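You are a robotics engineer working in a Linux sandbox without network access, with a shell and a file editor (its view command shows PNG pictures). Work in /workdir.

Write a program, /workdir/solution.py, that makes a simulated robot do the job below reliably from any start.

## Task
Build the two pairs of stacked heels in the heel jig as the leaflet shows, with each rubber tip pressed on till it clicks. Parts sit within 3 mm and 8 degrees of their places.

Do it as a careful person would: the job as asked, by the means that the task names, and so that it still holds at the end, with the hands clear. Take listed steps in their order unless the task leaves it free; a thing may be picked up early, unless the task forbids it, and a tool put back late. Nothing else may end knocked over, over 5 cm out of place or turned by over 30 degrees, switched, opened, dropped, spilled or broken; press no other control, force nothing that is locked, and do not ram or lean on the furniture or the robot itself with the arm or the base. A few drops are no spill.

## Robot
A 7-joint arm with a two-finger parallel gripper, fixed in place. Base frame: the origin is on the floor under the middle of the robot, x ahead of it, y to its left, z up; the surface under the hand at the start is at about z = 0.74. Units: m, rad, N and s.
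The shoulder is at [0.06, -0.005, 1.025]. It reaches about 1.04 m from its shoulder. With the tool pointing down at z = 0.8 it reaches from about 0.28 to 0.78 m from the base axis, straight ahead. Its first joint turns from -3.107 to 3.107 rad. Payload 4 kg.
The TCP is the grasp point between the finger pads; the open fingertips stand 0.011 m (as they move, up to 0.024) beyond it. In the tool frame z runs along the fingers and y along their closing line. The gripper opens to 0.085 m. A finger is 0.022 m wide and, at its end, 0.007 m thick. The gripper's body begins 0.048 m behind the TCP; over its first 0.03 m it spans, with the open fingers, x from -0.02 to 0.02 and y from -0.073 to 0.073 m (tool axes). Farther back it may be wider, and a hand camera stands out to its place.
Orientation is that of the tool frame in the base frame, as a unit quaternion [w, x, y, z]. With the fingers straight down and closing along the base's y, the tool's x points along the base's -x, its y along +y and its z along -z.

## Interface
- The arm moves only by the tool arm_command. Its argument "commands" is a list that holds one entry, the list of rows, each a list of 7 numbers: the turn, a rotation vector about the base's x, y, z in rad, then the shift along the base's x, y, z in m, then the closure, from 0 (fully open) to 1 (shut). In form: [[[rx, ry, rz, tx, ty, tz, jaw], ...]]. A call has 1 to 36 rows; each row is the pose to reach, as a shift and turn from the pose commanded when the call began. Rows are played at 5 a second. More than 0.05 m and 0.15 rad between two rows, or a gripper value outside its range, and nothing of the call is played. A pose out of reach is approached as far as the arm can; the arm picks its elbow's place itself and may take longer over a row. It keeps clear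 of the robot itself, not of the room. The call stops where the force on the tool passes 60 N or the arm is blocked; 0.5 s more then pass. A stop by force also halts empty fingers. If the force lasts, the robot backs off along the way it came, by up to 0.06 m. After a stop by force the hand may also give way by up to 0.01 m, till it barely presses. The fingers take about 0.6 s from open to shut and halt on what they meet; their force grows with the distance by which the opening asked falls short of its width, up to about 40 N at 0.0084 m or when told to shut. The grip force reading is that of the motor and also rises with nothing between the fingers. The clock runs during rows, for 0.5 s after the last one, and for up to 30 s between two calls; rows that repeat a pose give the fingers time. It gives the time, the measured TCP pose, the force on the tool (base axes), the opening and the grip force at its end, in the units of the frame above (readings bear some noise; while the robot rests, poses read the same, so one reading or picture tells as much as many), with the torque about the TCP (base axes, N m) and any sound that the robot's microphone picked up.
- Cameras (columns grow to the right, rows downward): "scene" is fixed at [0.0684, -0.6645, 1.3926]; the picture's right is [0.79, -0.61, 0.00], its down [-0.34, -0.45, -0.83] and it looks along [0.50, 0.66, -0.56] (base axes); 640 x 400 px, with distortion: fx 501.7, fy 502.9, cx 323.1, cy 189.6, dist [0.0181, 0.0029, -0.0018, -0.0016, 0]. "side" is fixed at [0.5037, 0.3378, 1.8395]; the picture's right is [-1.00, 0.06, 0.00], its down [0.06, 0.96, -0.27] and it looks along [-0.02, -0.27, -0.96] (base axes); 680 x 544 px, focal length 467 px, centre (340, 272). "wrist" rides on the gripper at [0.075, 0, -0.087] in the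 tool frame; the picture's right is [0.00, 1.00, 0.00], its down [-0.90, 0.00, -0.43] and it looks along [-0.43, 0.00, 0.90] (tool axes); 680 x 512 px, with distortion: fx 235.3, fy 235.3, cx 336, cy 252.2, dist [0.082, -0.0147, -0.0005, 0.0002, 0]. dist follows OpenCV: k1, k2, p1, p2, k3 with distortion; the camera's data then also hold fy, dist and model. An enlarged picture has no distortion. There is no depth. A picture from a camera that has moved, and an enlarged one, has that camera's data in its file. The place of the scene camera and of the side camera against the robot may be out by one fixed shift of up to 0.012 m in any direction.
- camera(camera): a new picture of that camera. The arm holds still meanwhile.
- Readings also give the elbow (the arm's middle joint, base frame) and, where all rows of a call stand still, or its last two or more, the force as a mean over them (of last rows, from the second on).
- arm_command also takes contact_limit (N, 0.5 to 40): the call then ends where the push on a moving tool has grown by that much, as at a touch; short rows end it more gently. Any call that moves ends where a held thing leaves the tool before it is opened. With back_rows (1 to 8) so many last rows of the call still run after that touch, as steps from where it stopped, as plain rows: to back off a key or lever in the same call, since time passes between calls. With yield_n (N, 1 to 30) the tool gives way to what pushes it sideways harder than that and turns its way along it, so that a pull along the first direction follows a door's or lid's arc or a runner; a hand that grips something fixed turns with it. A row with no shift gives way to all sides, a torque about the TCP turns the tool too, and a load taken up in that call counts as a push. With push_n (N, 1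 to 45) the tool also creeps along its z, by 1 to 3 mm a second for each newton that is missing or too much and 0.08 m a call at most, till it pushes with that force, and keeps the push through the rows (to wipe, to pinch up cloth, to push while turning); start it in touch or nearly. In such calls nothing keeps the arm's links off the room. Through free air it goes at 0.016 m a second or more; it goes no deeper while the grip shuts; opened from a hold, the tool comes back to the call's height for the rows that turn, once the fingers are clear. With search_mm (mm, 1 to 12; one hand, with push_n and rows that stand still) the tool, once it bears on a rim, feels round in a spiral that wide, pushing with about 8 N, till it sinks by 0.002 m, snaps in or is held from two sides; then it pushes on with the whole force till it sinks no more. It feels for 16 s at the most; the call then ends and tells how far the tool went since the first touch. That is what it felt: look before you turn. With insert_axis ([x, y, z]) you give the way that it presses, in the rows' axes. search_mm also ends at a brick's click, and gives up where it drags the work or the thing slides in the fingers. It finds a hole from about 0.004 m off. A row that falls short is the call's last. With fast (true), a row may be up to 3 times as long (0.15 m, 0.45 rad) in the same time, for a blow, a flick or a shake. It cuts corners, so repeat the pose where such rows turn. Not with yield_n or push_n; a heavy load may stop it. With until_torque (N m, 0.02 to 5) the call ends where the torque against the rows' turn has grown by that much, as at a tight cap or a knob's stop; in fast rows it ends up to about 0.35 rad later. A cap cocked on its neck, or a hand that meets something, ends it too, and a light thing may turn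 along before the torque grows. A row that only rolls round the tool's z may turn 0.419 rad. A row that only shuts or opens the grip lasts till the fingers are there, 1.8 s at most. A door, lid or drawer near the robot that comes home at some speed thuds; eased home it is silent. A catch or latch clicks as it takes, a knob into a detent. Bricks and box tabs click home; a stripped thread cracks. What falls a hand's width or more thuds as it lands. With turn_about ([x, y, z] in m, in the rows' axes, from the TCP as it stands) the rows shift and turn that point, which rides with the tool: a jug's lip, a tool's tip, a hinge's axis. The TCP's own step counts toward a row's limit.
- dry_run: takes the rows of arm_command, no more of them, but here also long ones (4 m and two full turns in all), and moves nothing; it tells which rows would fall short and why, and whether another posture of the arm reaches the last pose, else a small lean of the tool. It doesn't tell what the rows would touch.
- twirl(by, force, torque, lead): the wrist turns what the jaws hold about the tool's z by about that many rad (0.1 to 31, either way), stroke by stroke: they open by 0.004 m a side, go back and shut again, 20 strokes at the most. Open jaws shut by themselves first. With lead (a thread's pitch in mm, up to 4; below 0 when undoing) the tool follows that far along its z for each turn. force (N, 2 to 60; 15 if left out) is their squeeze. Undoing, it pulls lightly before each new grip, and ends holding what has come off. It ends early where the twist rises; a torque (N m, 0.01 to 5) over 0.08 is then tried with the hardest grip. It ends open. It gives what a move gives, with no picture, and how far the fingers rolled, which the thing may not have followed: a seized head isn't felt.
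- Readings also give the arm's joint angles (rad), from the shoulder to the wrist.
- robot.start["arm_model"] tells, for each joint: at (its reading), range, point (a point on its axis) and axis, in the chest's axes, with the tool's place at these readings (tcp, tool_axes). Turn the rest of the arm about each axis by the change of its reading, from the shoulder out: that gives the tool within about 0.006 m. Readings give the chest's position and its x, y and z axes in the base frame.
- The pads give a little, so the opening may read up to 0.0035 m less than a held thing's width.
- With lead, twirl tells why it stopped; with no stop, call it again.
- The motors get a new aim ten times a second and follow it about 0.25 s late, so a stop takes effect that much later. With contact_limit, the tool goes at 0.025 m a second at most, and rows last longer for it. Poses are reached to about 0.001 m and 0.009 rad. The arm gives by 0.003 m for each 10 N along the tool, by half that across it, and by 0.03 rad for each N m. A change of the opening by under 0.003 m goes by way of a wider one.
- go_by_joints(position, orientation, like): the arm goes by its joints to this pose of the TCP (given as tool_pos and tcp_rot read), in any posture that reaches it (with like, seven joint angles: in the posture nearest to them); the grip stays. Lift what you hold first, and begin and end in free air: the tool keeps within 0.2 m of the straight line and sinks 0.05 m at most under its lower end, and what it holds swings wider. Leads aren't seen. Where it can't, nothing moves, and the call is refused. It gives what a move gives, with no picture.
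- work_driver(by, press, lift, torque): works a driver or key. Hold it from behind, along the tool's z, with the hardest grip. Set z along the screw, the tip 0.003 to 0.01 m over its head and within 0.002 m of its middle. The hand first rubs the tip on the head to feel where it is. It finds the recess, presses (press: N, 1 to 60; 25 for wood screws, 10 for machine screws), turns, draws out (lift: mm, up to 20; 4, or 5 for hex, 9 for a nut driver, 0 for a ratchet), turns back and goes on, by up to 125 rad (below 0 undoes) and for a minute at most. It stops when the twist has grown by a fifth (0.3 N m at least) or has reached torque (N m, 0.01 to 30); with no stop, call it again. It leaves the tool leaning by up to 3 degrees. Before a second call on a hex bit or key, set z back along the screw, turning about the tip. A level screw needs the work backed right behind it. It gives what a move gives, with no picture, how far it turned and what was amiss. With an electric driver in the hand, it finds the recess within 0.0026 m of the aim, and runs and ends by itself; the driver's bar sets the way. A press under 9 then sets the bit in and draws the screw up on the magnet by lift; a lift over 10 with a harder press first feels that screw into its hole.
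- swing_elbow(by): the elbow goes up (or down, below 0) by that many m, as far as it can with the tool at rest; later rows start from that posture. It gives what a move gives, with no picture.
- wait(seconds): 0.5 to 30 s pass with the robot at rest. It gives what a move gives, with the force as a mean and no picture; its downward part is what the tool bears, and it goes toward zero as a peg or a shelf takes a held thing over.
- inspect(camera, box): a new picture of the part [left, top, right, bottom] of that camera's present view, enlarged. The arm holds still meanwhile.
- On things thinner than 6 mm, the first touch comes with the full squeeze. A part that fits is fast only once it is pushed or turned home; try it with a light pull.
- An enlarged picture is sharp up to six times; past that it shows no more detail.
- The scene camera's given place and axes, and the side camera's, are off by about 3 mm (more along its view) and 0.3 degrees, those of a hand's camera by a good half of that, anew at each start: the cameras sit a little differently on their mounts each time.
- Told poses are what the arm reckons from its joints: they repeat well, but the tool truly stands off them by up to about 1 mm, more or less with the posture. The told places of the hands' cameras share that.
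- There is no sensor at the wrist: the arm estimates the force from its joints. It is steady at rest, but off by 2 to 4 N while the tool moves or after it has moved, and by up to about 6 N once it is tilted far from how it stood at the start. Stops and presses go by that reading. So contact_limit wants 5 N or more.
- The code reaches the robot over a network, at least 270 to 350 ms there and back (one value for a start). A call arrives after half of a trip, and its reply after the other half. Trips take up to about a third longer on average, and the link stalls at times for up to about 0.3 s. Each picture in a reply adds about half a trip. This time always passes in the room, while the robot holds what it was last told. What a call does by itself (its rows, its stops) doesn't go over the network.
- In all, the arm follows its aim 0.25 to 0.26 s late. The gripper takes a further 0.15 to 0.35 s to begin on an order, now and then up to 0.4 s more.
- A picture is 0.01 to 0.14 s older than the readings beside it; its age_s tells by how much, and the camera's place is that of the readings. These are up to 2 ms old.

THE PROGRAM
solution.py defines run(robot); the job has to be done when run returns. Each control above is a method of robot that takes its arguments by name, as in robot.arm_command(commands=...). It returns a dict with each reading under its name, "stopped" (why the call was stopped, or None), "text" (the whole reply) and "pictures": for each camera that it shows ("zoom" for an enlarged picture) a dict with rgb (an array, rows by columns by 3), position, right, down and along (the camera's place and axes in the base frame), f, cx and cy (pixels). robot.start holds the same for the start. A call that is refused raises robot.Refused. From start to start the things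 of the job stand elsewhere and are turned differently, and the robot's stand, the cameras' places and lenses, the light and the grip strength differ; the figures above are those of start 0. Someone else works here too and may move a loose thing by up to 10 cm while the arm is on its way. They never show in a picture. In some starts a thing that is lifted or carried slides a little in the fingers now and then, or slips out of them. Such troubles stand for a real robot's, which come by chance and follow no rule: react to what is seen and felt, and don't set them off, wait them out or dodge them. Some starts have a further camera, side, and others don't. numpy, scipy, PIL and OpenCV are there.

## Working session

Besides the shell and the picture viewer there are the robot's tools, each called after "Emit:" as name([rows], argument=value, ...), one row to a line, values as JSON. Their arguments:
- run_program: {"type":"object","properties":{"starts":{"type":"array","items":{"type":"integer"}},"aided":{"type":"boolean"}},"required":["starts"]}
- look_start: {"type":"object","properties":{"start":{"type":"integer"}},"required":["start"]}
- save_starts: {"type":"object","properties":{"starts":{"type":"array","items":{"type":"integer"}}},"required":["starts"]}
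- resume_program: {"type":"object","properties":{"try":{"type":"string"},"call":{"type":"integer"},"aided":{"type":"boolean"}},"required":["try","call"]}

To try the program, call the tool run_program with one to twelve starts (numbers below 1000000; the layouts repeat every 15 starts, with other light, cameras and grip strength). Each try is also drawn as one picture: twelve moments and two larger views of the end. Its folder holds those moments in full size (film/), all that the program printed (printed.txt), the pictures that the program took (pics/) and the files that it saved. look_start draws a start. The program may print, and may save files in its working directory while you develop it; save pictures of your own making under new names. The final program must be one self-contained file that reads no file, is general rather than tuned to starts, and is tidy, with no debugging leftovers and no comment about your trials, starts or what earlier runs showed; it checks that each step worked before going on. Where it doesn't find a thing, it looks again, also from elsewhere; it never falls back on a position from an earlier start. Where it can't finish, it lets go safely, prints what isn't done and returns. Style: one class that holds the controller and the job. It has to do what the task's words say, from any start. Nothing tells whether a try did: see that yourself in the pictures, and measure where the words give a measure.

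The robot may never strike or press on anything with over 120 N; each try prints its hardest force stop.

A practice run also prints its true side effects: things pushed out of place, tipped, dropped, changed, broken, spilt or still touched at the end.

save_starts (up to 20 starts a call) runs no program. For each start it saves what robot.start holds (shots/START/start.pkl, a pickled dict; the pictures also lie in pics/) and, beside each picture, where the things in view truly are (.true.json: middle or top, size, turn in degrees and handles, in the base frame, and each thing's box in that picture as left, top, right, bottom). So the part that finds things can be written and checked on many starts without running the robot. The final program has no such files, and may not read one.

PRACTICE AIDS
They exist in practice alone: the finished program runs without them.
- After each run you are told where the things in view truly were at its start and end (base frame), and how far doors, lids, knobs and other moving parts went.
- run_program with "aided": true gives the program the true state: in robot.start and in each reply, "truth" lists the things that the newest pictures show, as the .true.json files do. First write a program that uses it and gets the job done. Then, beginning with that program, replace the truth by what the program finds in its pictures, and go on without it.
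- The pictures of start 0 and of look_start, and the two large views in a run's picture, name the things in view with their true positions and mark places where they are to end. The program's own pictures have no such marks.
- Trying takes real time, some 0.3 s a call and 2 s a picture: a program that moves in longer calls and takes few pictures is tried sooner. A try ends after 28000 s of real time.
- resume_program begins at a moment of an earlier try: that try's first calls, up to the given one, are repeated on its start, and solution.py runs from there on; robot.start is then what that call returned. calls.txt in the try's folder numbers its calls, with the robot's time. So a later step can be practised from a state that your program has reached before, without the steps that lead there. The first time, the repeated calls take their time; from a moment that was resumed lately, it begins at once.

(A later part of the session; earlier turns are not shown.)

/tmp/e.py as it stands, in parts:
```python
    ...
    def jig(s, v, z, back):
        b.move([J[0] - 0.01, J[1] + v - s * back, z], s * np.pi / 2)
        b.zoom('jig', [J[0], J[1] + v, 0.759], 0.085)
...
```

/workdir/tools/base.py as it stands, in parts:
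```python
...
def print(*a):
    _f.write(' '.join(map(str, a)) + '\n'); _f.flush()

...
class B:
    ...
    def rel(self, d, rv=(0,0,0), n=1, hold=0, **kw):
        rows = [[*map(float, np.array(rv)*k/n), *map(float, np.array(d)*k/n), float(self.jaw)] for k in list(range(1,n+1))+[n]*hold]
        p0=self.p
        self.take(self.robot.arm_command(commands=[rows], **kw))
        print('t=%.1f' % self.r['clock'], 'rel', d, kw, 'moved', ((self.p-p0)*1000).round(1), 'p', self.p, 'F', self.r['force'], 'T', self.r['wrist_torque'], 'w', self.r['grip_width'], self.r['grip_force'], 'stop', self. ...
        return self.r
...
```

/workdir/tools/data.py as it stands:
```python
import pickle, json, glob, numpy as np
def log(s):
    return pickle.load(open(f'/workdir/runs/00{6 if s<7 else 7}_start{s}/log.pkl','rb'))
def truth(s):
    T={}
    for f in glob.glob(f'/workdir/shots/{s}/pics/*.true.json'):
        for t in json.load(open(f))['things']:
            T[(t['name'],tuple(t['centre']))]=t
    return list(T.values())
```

View /tmp/a.png

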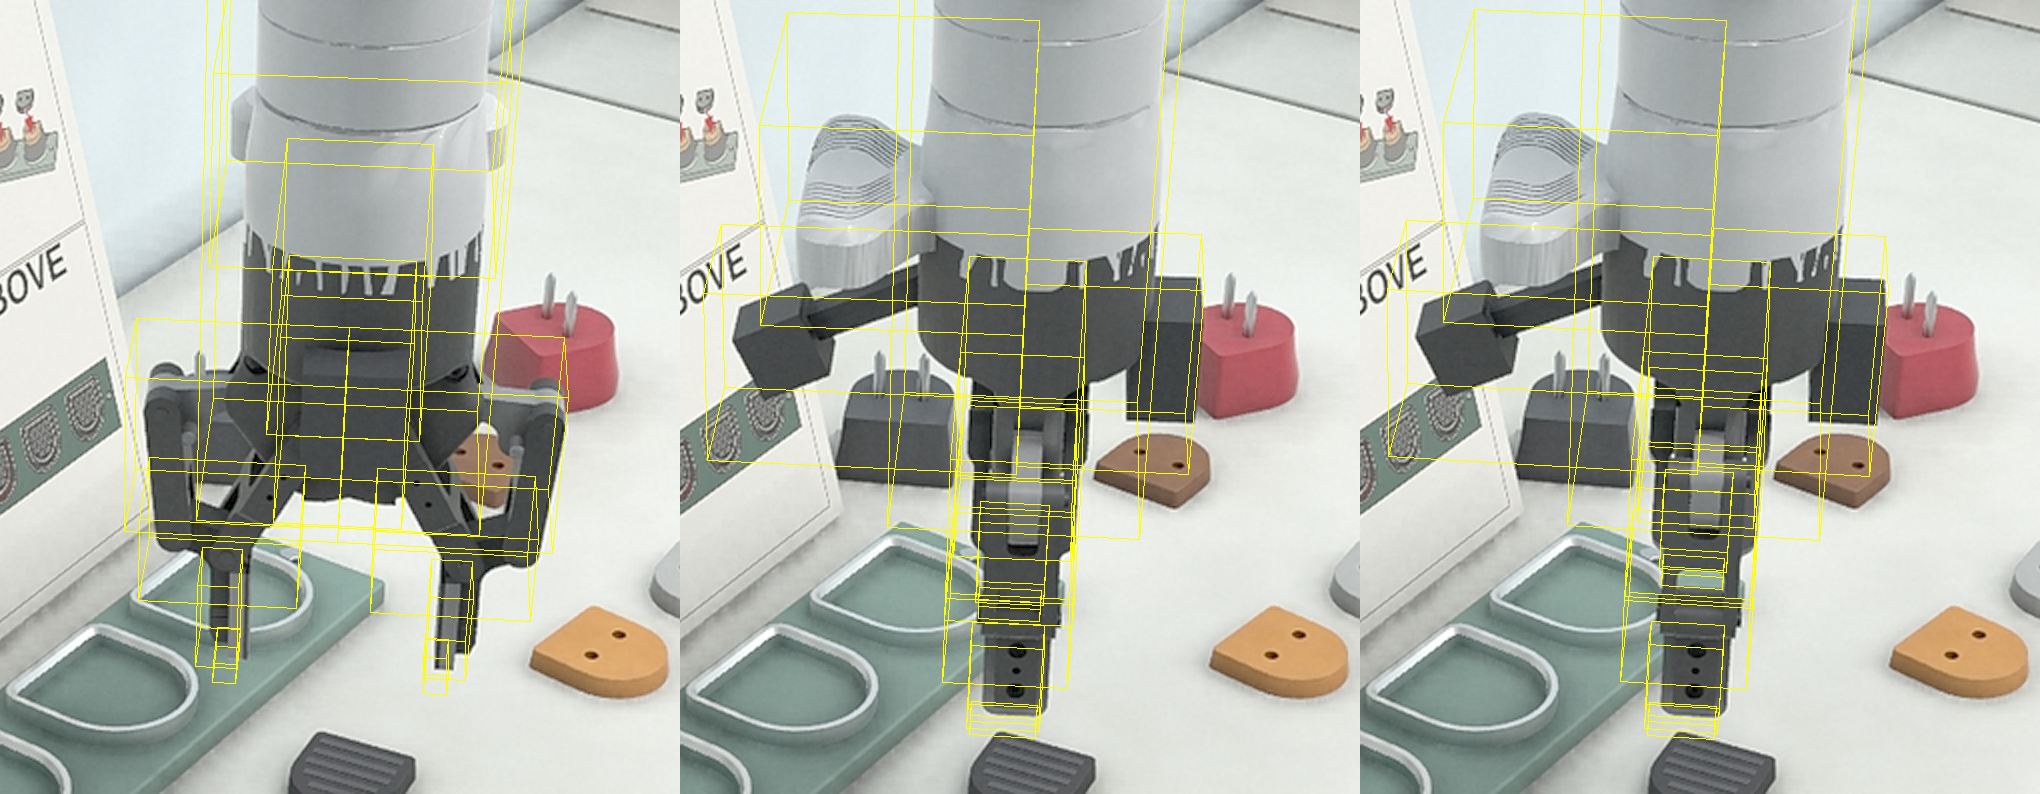

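```bash
mkdir -p /workdir/src; cd /workdir; cat > src/vis.py <<'E'
from types import SimpleNamespace as Record

import cv2
import numpy as np
from scipy.spatial.transform import Rotation

MM = 0.001
UP = np.array([0.0, 0.0, 1.0])


def spin(angle):
    """Rotation about the vertical."""
    return Rotation.from_rotvec(angle * UP).as_matrix()


def turn(vector):
    return Rotation.from_rotvec(vector).as_matrix()


def unit(v):
    return v / np.maximum(np.linalg.norm(v, axis=-1, keepdims=True), 1e-12)


def wrap(angle):
    return (angle + np.pi) % (2 * np.pi) - np.pi


def heading(axes):
    return np.arctan2(axes[1, 0], axes[0, 0])


def grid(*ranges):
    return np.stack(np.meshgrid(*ranges, indexing="ij"), -1).reshape(-1, len(ranges))


def span(half, step):
    return np.arange(-round(half / step), round(half / step) + 1) * step


def d_outline(half, flat, rear, z, corner=4.0):
    """Points (m) and anticlockwise tangents round a D whose flat side faces +y. Sizes in mm."""
    side = np.linspace(rear + half, flat - corner, 7)
    arc = np.linspace(np.pi, 2 * np.pi, 22)[1:-1]
    points = ([(half, y) for y in side] + [(x, flat) for x in np.linspace(1, -1, 12) * (half - corner)]
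              + [(-half, y) for y in side[::-1]] + [(half * np.cos(a), rear + half + half * np.sin(a)) for a in arc])
    tangents = [(0, 1)] * 7 + [(-1, 0)] * 12 + [(0, -1)] * 7 + [(-np.sin(a), np.cos(a)) for a in arc]
    return np.c_[points, np.full(len(points), z)] * MM, np.c_[tangents, np.zeros(len(points))]


def shape(name, foot, top, height):
    """A part's edges in its own frame: origin on the underside, midway between the pins or holes."""
    low, tangents = d_outline(*foot, 0.0)
    high, _ = d_outline(*top, height)
    if name == "core":
        marks = np.zeros((0, 6))
    elif name == "tip":
        marks = np.array([(x * MM, (12.25 - 7 * i + 1.65 * s) * MM, height * MM, s, 0, 0)
                          for i in range(4) for s in (-1, 1) for x in (-10, 0, 10)])
    else:
        marks = np.array([((x + 2.96 * np.cos(a)) * MM, 2.96 * np.sin(a) * MM, height * MM, -np.sin(a), np.cos(a), 0)
                          for x in (-10, 10) for a in np.arange(12) * np.pi / 6])
    return Record(name=name, foot=low, top=high, tangents=tangents, marks=marks, height=np.ceil(height) * MM,
                  middle=np.array([0, (foot[1] + foot[2]) / 2 * MM, 0]))


CORE = shape("core", (27.0, 24.0, -32.0), (23.5, 22.0, -27.0), 31.6)
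LOWER = shape("lower lift", (23.5, 22.0, -27.0), (22.26, 20.95, -25.6), 8.8)
UPPER = shape("upper lift", (22.5, 21.4, -25.6), (21.4, 20.6, -23.9), 8.8)
TIP = shape("tip", (21.5, 20.9, -24.2), (20.7, 20.3, -23.0), 8.8)


def visible_edges(form, eye):
    """Edges that show from eye (part frame): points, tangents, and +1 where the inside is darker."""
    rise = form.top - form.foot
    side = (np.cross(form.tangents, rise) * unit(eye - form.foot)).sum(1)
    foot, top = side > 0, (side <= 0) | (side > 2 * MM)
    points = np.r_[form.foot[foot], form.top[top], form.marks[:, :3]]
    tangents = np.r_[form.tangents[foot], form.tangents[top], form.marks[:, 3:]]
    return points, tangents, np.r_[np.zeros(foot.sum() + top.sum()), np.ones(len(form.marks))]


def project(view, points):
    v = (points - view.eye) @ view.axes.T
    return v[..., :2] / np.maximum(v[..., 2:], 1e-3) * view.focal + view.centre


def sample(image, pixels):
    flat = pixels.reshape(-1, pixels.shape[-2], 2).astype(np.float32)
    values = cv2.remap(image, flat, None, cv2.INTER_LINEAR)
    return values.reshape(pixels.shape[:-1] + image.shape[2:])


def normals(view, points, tangents):
    """Pixels of edge points and their outward normals in the picture."""
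    pixels = project(view, points)
    along = unit(project(view, points + 1e-4 * tangents) - pixels)
    return pixels, np.stack([-along[..., 1], along[..., 0]], -1)


def edge_field(view, blur):
    """Doubled edge direction for each pixel; its length is near 1 on a clear edge."""
    image = cv2.GaussianBlur(view.log, (0, 0), blur)
    gx, gy = (cv2.Sobel(image, cv2.CV_32F, *d, scale=np.hypot(blur, 0.8) * 2.5 / 8) for d in ((1, 0), (0, 1)))
    xx, yy, xy = (gx * gx).sum(2), (gy * gy).sum(2), (gx * gy).sum(2)
    return np.dstack([xx - yy, 2 * xy]) / (xx + yy + 0.2 ** 2)[..., None]


def agreement(field, pixels, normal):
    values = sample(field, pixels)
    return values[..., 0] * (normal[..., 0] ** 2 - normal[..., 1] ** 2) + values[..., 1] * 2 * normal.prod(-1)


def nearest_edges(image, pixels, normal, sign, reach):
    """Looks along each normal for the edge; gives its offset (px) and its strength."""
    steps = np.arange(-np.ceil(reach) - 1, np.ceil(reach) + 1.1, 0.5)
    line = pixels[:, None] + steps[None, :, None] * normal[:, None]
    along = normal[:, None, ::-1] * [1, -1]
    profile = sum(sample(image, line + k * along) for k in (-1.5, 0, 1.5)) / 3
    slope = profile[:, 2:] - profile[:, :-2]
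    size = np.linalg.norm(slope, axis=2) * (slope.sum(2) * sign[:, None] >= 0)
    before, here, after, steps = size[:, :-2], size[:, 1:-1], size[:, 2:], steps[2:-2]
    peaks = np.where((here >= before) & (here >= after), here, 0)
    pick = np.arange(len(pixels)), np.argmax(peaks * np.exp(-(steps / reach) ** 2), 1)
    shift = (before - after)[pick] / np.minimum((before + after - 2 * here)[pick], -1e-9) / 4
    return steps[pick[1]] + np.clip(shift, -0.5, 0.5), peaks[pick]


def make_view(picture, mount=np.zeros(6)):
    u, _, vt = np.linalg.svd([picture["right"], picture["down"], picture["along"]])
    told = u @ vt
    log = np.log(picture["rgb"].astype(np.float32) + 12)
    view = Record(told=(np.array(picture["position"]), told), focal=picture["f"],
                  centre=np.array([picture["cx"], picture["cy"]]), rgb=picture["rgb"], log=log,
                  smooth=cv2.GaussianBlur(log, (0, 0), 1.0))
    return mounted(view, mount)


def mounted(view, mount):
    eye, axes = view.told
    return Record(**{**vars(view), "eye": eye + mount[:3] @ axes, "axes": turn(mount[3:]).T @ axes})


def shown(view, points):
    pixels = project(view, points)
    return ((pixels > 4) & (pixels < np.array(view.rgb.shape[1::-1]) - 5)).all(-1)


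def fit(model, start, spread, reaches):
    """Moves parameters till model(x), a list of (view, points, tangents, signs), lies on the pictures' edges.
    spread says how far each may stray from start. Gives them, and the share of points that lie on an edge."""
    x = np.array(start, float)
    for reach in reaches:
        edges, locate = model(x)
        found = []
        for view, points, tangents, sign in edges:
            scale = view.focal / np.median((points - view.eye) @ view.axes[2])
            pixels, normal = normals(view, points, tangents)
            offset, size = nearest_edges(view.smooth, pixels, normal, sign, max(reach * scale, 1.5))
            weight = shown(view, points) * size ** 2 / (size ** 2 + 0.03 ** 2)
            found.append(np.c_[pixels + offset[:, None] * normal, normal, weight,
                               np.full(len(points), max(reach * scale / 4, 0.5)), shown(view, points)])
        found = np.concatenate(found)
        target, normal, weight, slack, seen = found[:, :2], found[:, 2:4], *found[:, 4:].T

        def misses(x):
            return ((locate(x) - target) * normal).sum(1) / slack

        slopes = np.array([(misses(x + d) - misses(x)) * 1e3 for d in np.diag(spread) * 1e-3]).T
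        miss, step = misses(x), np.zeros(len(x))
        for _ in range(5):
            w = weight / (1 + (miss + slopes @ step) ** 2)
            step = -np.linalg.solve(slopes.T * w @ slopes + np.eye(len(x)), slopes.T * w @ miss + (x - start) / spread)
        x += step * spread
    return x, (weight * (abs(misses(x)) < 2)).sum() / max(seen.sum(), 1)


def search(view, field, form, origins, turns):
    best = (-1, None, None)
    middle = origins.mean(0)
    shifts = (project(view, origins + form.height * UP) - project(view, middle + form.height * UP))[:, None]
    for axes in turns:
        points, tangents, _ = visible_edges(form, (view.eye - middle) @ axes)
        points = (points - form.middle) @ axes.T + middle
        pixels, normal = normals(view, points, tangents @ axes.T)
        scores = agreement(field, pixels + shifts, normal).mean(1)
        i = scores.argmax()
        if scores[i] > best[0]:
            best = (scores[i], axes, origins[i] - axes @ form.middle)
    return best


def settle(view, form, axes, origin, spread, reaches):
    def pose(x):
        return turn(x[3:]) @ axes, origin + x[:3]

    def model(x):
        a, o = pose(x)
        points, tangents, sign = visible_edges(form, (view.eye - o) @ a)

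        def locate(x):
            a, o = pose(x)
            return project(view, points @ a.T + o)
        return [(view, points @ a.T + o, tangents @ a.T, sign)], locate
    x, share = fit(model, np.zeros(6), np.array(spread), reaches)
    return *pose(x), share


def spots(view, field, z, inside):
    step = 2 * MM
    xs, ys = np.arange(0.2, 1.0, step), np.arange(-0.7, 0.7, step)
    points = grid(xs, ys, [z]).reshape(len(xs), len(ys), 3)
    seen = shown(view, points)
    ring = grid(span(0.03, step), span(0.03, step)).reshape(31, 31, 2)
    radius, angle = np.linalg.norm(ring, axis=2), np.arctan2(ring[..., 1], ring[..., 0])
    band = np.exp(-((radius - 0.024) / 0.005) ** 4)
    total = 0
    for a in np.arange(8) * np.pi / 8:
        pixels, normal = normals(view, points, np.array([-np.sin(a), np.cos(a), 0]))
        strength = (np.maximum(agreement(field, pixels, normal), 0) ** 2 * seen).astype(np.float32)
        kernel = band * (abs(wrap(2 * (angle - a))) <= np.pi / 8)
        total = total + np.sqrt(np.maximum(cv2.filter2D(strength, -1, kernel / kernel.sum()), 0)) / 8
    total = cv2.GaussianBlur(total, (0, 0), 1.5)
    peak = (total >= cv2.dilate(total, np.ones((15, 15)))) & (total > 0.15) & seen & inside(points)
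    return points[peak], total[peak]
E
cat > /tmp/t1.py <<'E'
import sys,time; sys.path[:0]=['/workdir/tools','/workdir/src']
from data import *; from vis import *
J=json.load(open('/tmp/J.json')); J['7'][1]=0.105
rows=[]
for s in range(15):
    T=truth(s); j=np.array(J[str(s)][:2])
    def inside(p):
        u,v=p[...,0]-j[0],p[...,1]-j[1]
        return (u>-0.23)&(u<0.2)&(abs(v)<0.6)&~((abs(u)<0.045)&(abs(v)<0.185))
    for k,l in enumerate(log(s)):
        if l['tag']!='survey': continue
        t0=time.time()
        v=make_view(l['pic']); F=edge_field(v,1.2)
        P,sc=spots(v,F,0.75,inside)
        turns=[spin(a) for a in np.arange(48)*np.pi/24]
        for p,q in zip(P,sc):
            t=min(T,key=lambda t:np.hypot(*(np.array(t['centre'][:2])-p[:2])))
            d=np.hypot(*(np.array(t['centre'][:2])-p[:2]))
            rows.append((s,k,q,d,t['name']))
        for t in T:
            c=np.array(t['centre'])
            if all(shown(v,c+np.array([[.03,0,0],[-.03,0,0],[0,.03,0],[0,-.03,0]]))):
                dd=np.linalg.norm(P[:,:2]-c[:2],axis=1); i=dd.argmin()
                if dd[i]>0.006 or sc[i]<0.4: print(s,k,t['name'],round(dd[i]*1000,1),round(sc[i],2))
        if s==0: print(len(P),time.time()-t0)
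q=np.array([r[2] for r in rows]); d=np.array([r[3] for r in rows])
print(np.percentile(q[d<0.015],[0,5,50,100]),np.percentile(q[d>0.015],[0,50,90,99,100]),(d<0.015).sum(),(d>0.015).sum())
E
python3 /tmp/t1.py
```

```text
0 7 cream heel lift 5.0 0.38
0 7 cream heel lift 6.4 0.35
20 0.3364279270172119
0 8 red heel core 8.6 0.43
0 8 cream heel lift 6.4 0.41
25 0.30466198921203613
0 9 grey heel lift 5.4 0.4
15 0.3035409450531006
0 10 grey heel lift 1.0 0.38
19 0.30235838890075684
0 11 red heel core 6.7 0.39
18 0.3075680732727051
1 8 red heel core 7.1 0.39
1 8 grey heel lift 1.4 0.38
1 9 red heel core 13.0 0.4
1 9 black heel core 9.2 0.37
1 10 grey heel lift 2.2 0.38
1 11 red heel core 10.3 0.49
1 11 cream heel lift 2.2 0.39
1 11 black heel core 6.7 0.4
2 7 cream heel lift 2.0 0.35
2 10 cream heel lift 3.2 0.38
2 10 grey heel lift 3.2 0.34
2 10 orange heel lift 7.3 0.48
2 10 rubber heel tip 6.4 0.59
3 8 black heel core 9.8 0.4
3 9 red heel core 10.0 0.43
3 9 black heel core 11.7 0.4
3 10 cream heel lift 3.0 0.38
3 11 red heel core 8.2 0.42
3 11 black heel core 9.2 0.41
4 7 brown heel lift 6.4 0.53
4 7 cream heel lift 5.8 0.39
4 8 grey heel lift 3.6 0.34
4 8 rubber heel tip 8.1 0.55
4 9 red heel core 10.2 0.47
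4 10 cream heel lift 4.2 0.33
4 10 grey heel lift 3.2 0.34
4 11 grey heel lift 5.1 0.39
4 11 rubber heel tip 7.8 0.57
5 8 red heel core 11.2 0.37
5 9 red heel core 9.2 0.4
5 9 black heel core 11.2 0.43
5 10 cream heel lift 1.4 0.36
5 10 black heel core 6.4 0.4
5 10 grey heel lift 1.0 0.38
6 7 red heel core 12.4 0.43
6 8 red heel core 8.5 0.41
6 8 cream heel lift 0.0 0.39
6 9 grey heel lift 3.2 0.33
6 10 cream heel lift 7.0 0.35
6 10 black heel core 12.0 0.4
6 10 grey heel lift 5.8 0.36
6 11 black heel core 13.2 0.41
7 8 red heel core 2.2 0.38
7 8 cream heel lift 2.8 0.4
7 8 black heel core 9.2 0.41
7 9 black heel core 9.8 0.47
7 10 cream heel lift 3.0 0.34
7 10 black heel core 6.7 0.39
7 10 grey heel lift 1.4 0.36
7 11 red heel core 4.1 0.39
7 11 cream heel lift 7.3 0.38
7 11 grey heel lift 3.2 0.39
8 8 red heel core 6.1 0.4
8 8 grey heel lift 1.0 0.34
8 9 cream heel lift 3.6 0.33
8 9 black heel core 7.1 0.42
8 10 grey heel lift 3.2 0.35
8 11 cream heel lift 1.0 0.4
8 11 black heel core 10.8 0.44
9 7 black heel core 6.7 0.43
9 9 red heel core 6.7 0.4
9 10 red heel core 5.7 0.38
9 10 cream heel lift 5.7 0.38
9 10 grey heel lift 3.6 0.38
10 7 red heel core 15.0 0.39
10 7 grey heel lift 3.2 0.39
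10 8 red heel core 8.9 0.38
10 8 black heel core 6.1 0.43
10 8 grey heel lift 3.6 0.34
10 9 red heel core 8.9 0.4
10 9 cream heel lift 2.8 0.39
10 10 red heel core 7.8 0.42
10 10 cream heel lift 6.0 0.29
10 11 black heel core 8.5 0.46
11 8 cream heel lift 3.0 0.39
11 8 black heel core 6.1 0.43
11 9 red heel core 8.1 0.41
11 10 cream heel lift 1.0 0.33
11 11 red heel core 8.2 0.4
11 11 grey heel lift 5.8 0.38
12 8 cream heel lift 1.0 0.35
12 8 grey heel lift 1.0 0.39
12 8 rubber heel tip 6.0 0.59
12 9 red heel core 9.2 0.39
12 9 cream heel lift 5.0 0.34
12 10 red heel core 9.5 0.39
12 10 grey heel lift 3.2 0.3
12 11 red heel core 10.3 0.41
12 11 cream heel lift 3.6 0.37
12 11 black heel core 3.0 0.38
13 7 cream heel lift 1.4 0.36
13 7 black heel core 7.6 0.36
13 8 red heel core 5.4 0.39
13 8 cream heel lift 7.6 0.42
13 8 black heel core 7.1 0.37
13 8 grey heel lift 1.0 0.39
13 10 cream heel lift 1.0 0.37
13 10 black heel core 5.1 0.4
13 10 orange heel lift 6.4 0.47
13 11 black heel core 13.0 0.44
13 11 grey heel lift 3.6 0.37
13 11 orange heel lift 6.1 0.51
14 8 red heel core 8.5 0.37
14 8 cream heel lift 3.0 0.39
14 8 black heel core 12.4 0.39
14 8 grey heel lift 5.1 0.39
14 8 rubber heel tip 6.0 0.55
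14 10 red heel core 8.5 0.43
14 10 cream heel lift 2.0 0.35
14 10 black heel core 6.1 0.43
[0.25168872 0.33763393 0.45281526 0.58972985] [0.15000975 0.18154731 0.26018471 0.39803738 0.462273  ] 413 922
```

```bash
cd /workdir; cat >> src/vis.py <<'E'


def locate_on(view, fields, form, spot, z):
    """Best upright pose of form near spot."""
    middle = np.r_[spot[:2], z]
    score, axes, origin = search(view, fields[0], form, middle + grid(span(0.016, 0.002), span(0.016, 0.002), [0]),
                                 [spin(a) for a in np.arange(40) * np.pi / 20])
    middle = origin + axes @ form.middle
    return search(view, fields[1], form, middle + grid(span(0.0024, 0.0006), span(0.0024, 0.0006), [0]),
                  [spin(a) @ axes for a in span(0.15, 0.03)])


def colours(view, form, axes, origin):
    """Colour of the top face and of what lies round it."""
    inside = sample(view.smooth, project(view, ((form.top * [0.8, 0.8, 1]) @ axes.T + origin)))
    around = sample(view.smooth, project(view, (np.r_[form.foot * 1.5, form.foot * 1.9] @ axes.T + origin)))
    return inside, around
E
cat > /tmp/t2.py <<'E'
import sys,time; sys.path[:0]=['/workdir/tools','/workdir/src']
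from data import *; from vis import *
J=json.load(open('/tmp/J.json')); J['7'][1]=0.105
rows=[]
FORM={'red':CORE,'black':CORE,'cream':LOWER,'orange':LOWER,'brown':UPPER,'grey':UPPER,'rubber':TIP}
for s in range(int(sys.argv[1]),15,2):
    T=truth(s); j=np.array(J[str(s)][:2])
    def inside(p):
        u,v=p[...,0]-j[0],p[...,1]-j[1]
        return (u>-0.23)&(u<0.2)&(abs(v)<0.6)&~((abs(u)<0.045)&(abs(v)<0.185))
    for k,l in enumerate(log(s)):
        if l['tag']!='survey': continue
        t0=time.time()
        v=make_view(l['pic']); F=edge_field(v,1.0); Fs=(cv2.GaussianBlur(F,(0,0),1.5),F)
        P,sc=spots(v,F,0.75,inside)
        for p,q in zip(P,sc):
            if q<0.2: continue
            t=min(T,key=lambda t:np.hypot(*(np.array(t['centre'][:2])-p[:2])))
            d=np.hypot(*(np.array(t['centre'][:2])-p[:2]))
            r=dict(s=s,k=k,q=q,d=d,t=t,p=p)
            for f in (CORE,LOWER,UPPER,TIP):
                score,a,o=locate_on(v,Fs,f,p,0.74)
                a,o,share=settle(v,f,a,o,[.003,.003,1e-5,1e-5,1e-5,.1],[0.0015,0.001,0.001])
                r[f.name]=dict(score=score,share=share,c=o+a@f.middle,yaw=heading(a),vis=shown(v,np.r_[f.foot,f.top]@a.T+o).mean(),col=colours(v,f,a,o))
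            rows.append(r)
        if s<2: print(len(P),time.time()-t0)
pickle.dump(rows,open(f'/tmp/rows{sys.argv[1]}.pkl','wb'))
E
export OMP_NUM_THREADS=1; (python3 /tmp/t2.py 0 & python3 /tmp/t2.py 1; wait)
cat > /tmp/t3.py <<'E'
import pickle,numpy as np
rows=pickle.load(open('/tmp/rows0.pkl','rb'))+pickle.load(open('/tmp/rows1.pkl','rb'))
FORM={'red':'core','black':'core','cream':'lower lift','orange':'lower lift','brown':'upper lift','grey':'upper lift','rubber':'tip'}
np.set_printoptions(precision=2,suppress=True,linewidth=200)
for c,f in FORM.items():
    R=[r for r in rows if r['d']<0.018 and r['t']['name'].startswith(c) and r[f]['vis']>0.95]
    e=np.array([[*(r[f]['c'][:2]-r['t']['centre'][:2])*1000,(np.degrees(r[f]['yaw'])-r['t']['yaw']+180)%360-180] for r in R])
    print(c,len(R),'rms',np.sqrt((e**2).mean(0)),'max',abs(e).max(0),'score',np.percentile([r[f]['score'] for r in R],[0,10,50,100]),'share',np.percentile([r[f]['share'] for r in R],[0,10,50,100]))
    print('    margin',{g:np.percentile([r[f]['score']-r[g]['score'] for r in R],[0,50]) for g in set(FORM.values()) if g!=f})
    col=np.array([np.median(r[f]['col'][0],0)-np.percentile(r[f]['col'][1],70,axis=0) for r in R])
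    feat=np.c_[col.mean(1),col[:,0]-col[:,1],col[:,1]-col[:,2]]
    print('    L,rg,gb min',feat.min(0),'med',np.median(feat,0),'max',feat.max(0))
R=[r for r in rows if r['d']>0.04]
for f in set(FORM.values()): print(f,np.percentile([r[f]['score'] for r in R],[50,90,99,100]),np.percentile([r[f]['share'] for r in R if r[f]['vis']>0.8],[50,90,99,100]))
E
python3 /tmp/t3.py
```

```text
18 1.2190868854522705
16 1.1854522228240967
25 1.5611963272094727
19 1.7411847114562988
10 0.8045434951782227
17 1.0924694538116455
21 1.5911846160888672
8 0.8324174880981445
18 1.2081701755523682
17 1.2813441753387451
red 44 rms [1.34 1.03 0.69] max [3.66 2.27 2.47] score [0.7  0.74 0.8  0.92] share [0.59 0.71 0.9  0.98]
    margin {'lower lift': array([0.29, 0.43]), 'tip': array([0.37, 0.49]), 'upper lift': array([0.34, 0.45])}
    L,rg,gb min [-1.03  0.57 -0.15] med [-0.82  0.85 -0.13] max [-0.58  0.95 -0.07]
black 47 rms [1.59 1.13 0.57] max [4.46 3.69 2.2 ] score [0.58 0.67 0.77 0.91] share [0.57 0.64 0.84 0.97]
    margin {'lower lift': array([0.2, 0.4]), 'tip': array([0.28, 0.43]), 'upper lift': array([0.24, 0.43])}
    L,rg,gb min [-1.21 -0.04 -0.1 ] med [-1.07 -0.02 -0.08] max [-0.67  0.01 -0.04]
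cream 43 rms [1.35 1.32 0.34] max [3.44 2.77 0.72] score [0.67 0.71 0.77 0.84] share [0.45 0.57 0.75 0.95]
    margin {'core': array([0.2 , 0.37]), 'tip': array([0.23, 0.34]), 'upper lift': array([-0.1 ,  0.05])}
    L,rg,gb min [-0.18  0.06  0.14] med [-0.06  0.07  0.15] max [-0.01  0.08  0.18]
orange 47 rms [1.52 1.29 0.7 ] max [3.46 3.48 2.43] score [0.86 0.87 0.92 0.95] share [0.66 0.76 0.88 0.99]
    margin {'core': array([0.27, 0.4 ]), 'tip': array([0.23, 0.37]), 'upper lift': array([0.  , 0.04])}
    L,rg,gb min [-0.65  0.39  0.4 ] med [-0.54  0.42  0.5 ] max [-0.48  0.45  0.56]
brown 44 rms [1.47 1.24 0.73] max [3.59 3.78 2.87] score [0.8  0.83 0.88 0.96] share [0.48 0.73 0.89 1.  ]
    margin {'lower lift': array([-0.01,  0.07]), 'core': array([0.39, 0.48]), 'tip': array([0.17, 0.23])}
    L,rg,gb min [-1.08  0.26  0.11] med [-0.9   0.32  0.18] max [-0.82  0.36  0.21]
grey 42 rms [1.29 1.32 0.62] max [2.52 4.33 1.97] score [0.58 0.67 0.78 0.9 ] share [0.52 0.62 0.72 0.91]
    margin {'lower lift': array([-0.05,  0.05]), 'core': array([0.21, 0.42]), 'tip': array([0.22, 0.29])}
    L,rg,gb min [-0.36 -0.01 -0.04] med [-0.3  -0.   -0.03] max [-0.23  0.   -0.02]
rubber 89 rms [1.63 1.58 0.98] max [3.71 4.06 5.69] score [0.71 0.81 0.84 0.93] share [0.3  0.5  0.68 0.89]
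    margin {'lower lift': array([0.15, 0.27]), 'core': array([0.33, 0.45]), 'upper lift': array([0.1, 0.2])}
    L,rg,gb min [-1.34 -0.02 -0.08] med [-1.18 -0.   -0.06] max [-1.11  0.01 -0.03]
lower lift [0.22 0.28 0.32 0.35] [0.23 0.35 0.4  0.42]
core [0.24 0.29 0.35 0.38] [0.28 0.39 0.49 0.51]
tip [0.25 0.31 0.44 0.48] [0.24 0.34 0.43 0.46]
upper lift [0.22 0.28 0.33 0.34] [0.23 0.34 0.4  0.44]
```

```bash
cd /workdir; cat >> src/vis.py <<'E'


PITCH = 84.2 * MM
POCKETS = [np.array([-k * PITCH, 0, 12 * MM]) for k in (1.5, 0.5, -0.5, -1.5)]
RIM = d_outline(32.14, 29.12, -37.12, 7.2, corner=9.0)
RIMS = np.concatenate([RIM[0] + p for p in POCKETS]), np.tile(RIM[1], (4, 1))
PLATE = np.array([[-179, -44, 0], [179, 36, 12]]) * MM


def find_plate(view, z):
    step = 3 * MM
    xs, ys = np.arange(0.15, 1.1, step), np.arange(-0.6, 0.6, step)
    points = grid(xs, ys, [z + PLATE[1, 2]]).reshape(len(xs), len(ys), 3)
    green = sample(view.smooth, project(view, points)) @ [-0.5, 1, -0.5]
    green = (np.clip((green - 0.09) / 0.06, 0, 1) * shown(view, points)).astype(np.float32)
    window = grid(span(0.12, step), span(0.21, step), [0]).reshape(81, 141, 3)
    best = (0, None, None)
    for yaw in span(0.3, 0.02) - np.pi / 2:
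        local = window @ spin(yaw)
        beyond = np.maximum(PLATE[0] - local, local - PLATE[1])[..., :2].max(-1)
        pattern = (beyond < 0) - 1.0 * ((beyond > 0) & (beyond < 0.015))
        scores = cv2.filter2D(green, -1, pattern / (beyond < 0).sum(), borderType=cv2.BORDER_CONSTANT)
        i = np.unravel_index(scores.argmax(), scores.shape)
        if scores[i] > best[0]:
            best = (scores[i], yaw, points[i] - spin(yaw) @ (PLATE.mean(0) * [1, 1, 2]))
    return best


def fit_jig(views, start, spread, reaches):
    def locate(x):
        points = RIMS[0] @ spin(x[3]).T + x[:3]
        return np.concatenate([project(mounted(v, x[4:]), points) for v in views])

    def model(x):
        points, tangents = RIMS[0] @ spin(x[3]).T + x[:3], RIMS[1] @ spin(x[3]).T
        return [(mounted(v, x[4:]), points, tangents, -np.ones(len(points))) for v in views], locate
    return fit(model, start, np.array(spread), reaches)
E
cat > /tmp/t4.py <<'E'
import sys,time; sys.path[:0]=['/workdir/tools','/workdir/src']
from data import *; from vis import *
np.set_printoptions(precision=2,suppress=True,linewidth=200)
out={}
FORM={'red':CORE,'black':CORE,'cream':LOWER,'orange':LOWER,'brown':UPPER,'grey':UPPER,'rubber':TIP}
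for s in range(15):
    L=log(s); T=truth(s)
    v=make_view([l for l in L if l['tag']=='survey'][0]['pic'])
    sc,yaw,o=find_plate(v,0.74)
    x0=np.r_[o,yaw,np.zeros(6)]
    x,sh=fit_jig([v],x0,[.01,.01,.003,.05]+[1e-6]*6,[.006,.004,.002,.002])
    V=[make_view(l['pic']) for l in L if l['tag']=='jig']
    x2,sh2=fit_jig(V,x,[.01,.01,.002,.05]+[.0015]*3+[.003]*3,[.005,.004,.003,.002,.001,.001,.0007])
    print(s,round(sc,2),(x-x0)[:4]*1000,round(sh,2),'|',x2[:3]*1000,round(np.degrees(x2[3]),2),x2[4:]*1000,round(sh2,2))
    out[s]=x2
    E=[]
    for l in L:
        if l['tag']!='survey': continue
        v=make_view(l['pic'],x2[4:])
        for t in T:
            f=FORM[t['name'].split()[0]]; a=spin(np.radians(t['yaw'])); o=np.r_[t['centre'][:2],x2[2]]-a@f.middle
            if not shown(v,np.r_[f.foot,f.top]@a.T+o).all(): continue
            a2,o2,sh=settle(v,f,a,o,[.003,.003,1e-5,1e-5,1e-5,.1],[.003,.002,0.0015,0.001,0.001])
            E.append((o2-o)[:2]*1000)
    print('      parts mean',np.mean(E,0),'sd',np.std(E,0))
pickle.dump(out,open('/tmp/jig.pkl','wb'))
E
python3 /tmp/t4.py
```

```text
0 0.81 [ 0.94  1.18 -1.68 -1.28] 1.0 | [634.03  10.01 739.24] -89.91 [-0.38  1.98 -0.15  4.14  2.8  -1.56] 1.0
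      parts mean [ 0.67 -0.1 ] sd [0.41 0.51]
1 0.65 [-2.16 -0.07  0.77 -0.32] 1.0 | [583.38  60.03 741.53] -90.03 [-0.18  0.65 -0.03  0.03  1.66  0.65] 1.0
      parts mean [-0.68 -0.58] sd [0.63 0.39]
2 0.71 [-0.99  0.15 -1.28 -5.79] 1.0 | [684.57 -39.31 738.46] -90.03 [ 0.19 -0.43 -0.02  2.75  3.27 -3.28] 1.0
      parts mean [1.37 0.12] sd [0.62 0.69]
3 0.76 [-0.9  -2.15 -2.74 -0.38] 1.0 | [534.04 109.84 737.34] -89.99 [-0.06 -2.15 -0.74  5.13  1.84 -0.67] 1.0
      parts mean [ 1.05 -0.53] sd [0.39 0.9 ]
4 0.71 [-1.05 -1.22 -2.54 -0.74] 0.99 | [584.17 -40.46 737.47] -89.9 [ 0.18  1.22  0.23  3.33  0.74 -1.67] 0.95
      parts mean [ 0.77 -0.44] sd [0.81 0.88]
5 0.72 [-0.8  -0.72 -0.27  0.41] 1.0 | [534.71 -40.2  739.65] -89.98 [ 0.37 -0.55 -0.31  0.91  0.44 -0.39] 1.0
      parts mean [ 1.07 -0.57] sd [0.51 0.85]
6 0.78 [-0.28 -0.55  1.73  1.99] 1.0 | [584.32 -40.27 740.73] -89.9 [ 1.16  0.32  0.94 -0.71  0.62 -0.5 ] 1.0
      parts mean [ 0.7  -0.74] sd [0.33 0.38]
7 0.76 [-1.51  2.63  3.27  2.57] 1.0 | [634.92 110.01 742.74] -90.11 [-2.55 -0.46  0.11  0.73  0.18  4.12] 1.0
      parts mean [ 1.5  -0.49] sd [0.6  0.72]
8 0.73 [-1.12  0.78 -1.03 -1.63] 1.0 | [583.83 -89.91 738.78] -90.07 [ 0.64  1.44  0.5   4.04  0.08 -0.34] 0.96
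      parts mean [0.86 0.02] sd [0.71 0.54]
9 0.72 [ -3.96   0.31  -0.37 -17.38] 1.0 | [633.91  59.91 739.6 ] -90.04 [ 1.1  -1.14 -0.46  0.41 -2.35  1.56] 1.0
      parts mean [ 0.69 -0.22] sd [0.5  0.47]
10 0.71 [-1.38 -1.49  1.58  0.12] 1.0 | [633.84  10.06 742.07] -89.92 [-0.12  3.03  0.56  5.29  1.52 -0.69] 1.0
      parts mean [ 0.39 -0.02] sd [0.36 0.55]
11 0.32 [-1.53  0.1   0.74 -2.51] 0.99 | [634.22  10.12 741.32] -89.88 [-1.53  1.21 -0.2   1.37  0.89 -4.11] 0.93
      parts mean [1.01 0.52] sd [0.53 0.92]
12 0.76 [-1.8  -0.3  -0.51 -2.06] 1.0 | [583.65  10.9  739.36] -90.07 [ 1.2   0.49  0.15  1.36 -0.88 -1.57] 1.0
      parts mean [0.36 0.83] sd [0.89 0.66]
13 0.47 [-1.9   0.45 -2.29  3.52] 1.0 | [584.68 -39.08 737.85] -89.78 [ 0.21 -0.28 -0.19  3.6  -2.98 -1.06] 1.0
      parts mean [1.9  1.36] sd [0.79 0.97]
14 0.73 [ 0.1  -2.93  3.42 -1.46] 1.0 | [584.04 -39.77 743.54] -89.86 [ 0.76  2.27  0.63  2.35  3.44 -2.85] 1.0
      parts mean [ 0.11 -0.12] sd [0.57 0.58]
```

```bash
cd /workdir; python3 - <<'E'
import sys; sys.path[:0]=['tools','src']
from data import *; from vis import *
X=pickle.load(open('/tmp/jig.pkl','rb'))
ims=[]
for s,tag in ((9,'leaf'),(9,'leafs'),(8,'leaf'),(8,'leafs')):
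    l=[l for l in log(s) if l['tag']==tag][0]
    v=make_view(l['pic'],X[s][4:]*(tag=='leaf'))
    lean=np.radians(18)
    a=np.arange(0.36,-0.04,-0.0008); b=np.arange(0.32,-0.32,-0.0008)
    G=grid(a,b).reshape(len(a),len(b),2)
    P=np.stack([X[s][0]+0.075+G[...,0]*np.sin(lean),X[s][1]+G[...,1],0.74+G[...,0]*np.cos(lean)],-1)
    ims.append(sample(v.rgb,project(v,P))[...,::-1])
cv2.imwrite('/tmp/a.png',np.vstack([np.hstack(ims[:2]),np.hstack(ims[2:])]))
E
```

```text
(no output)
```

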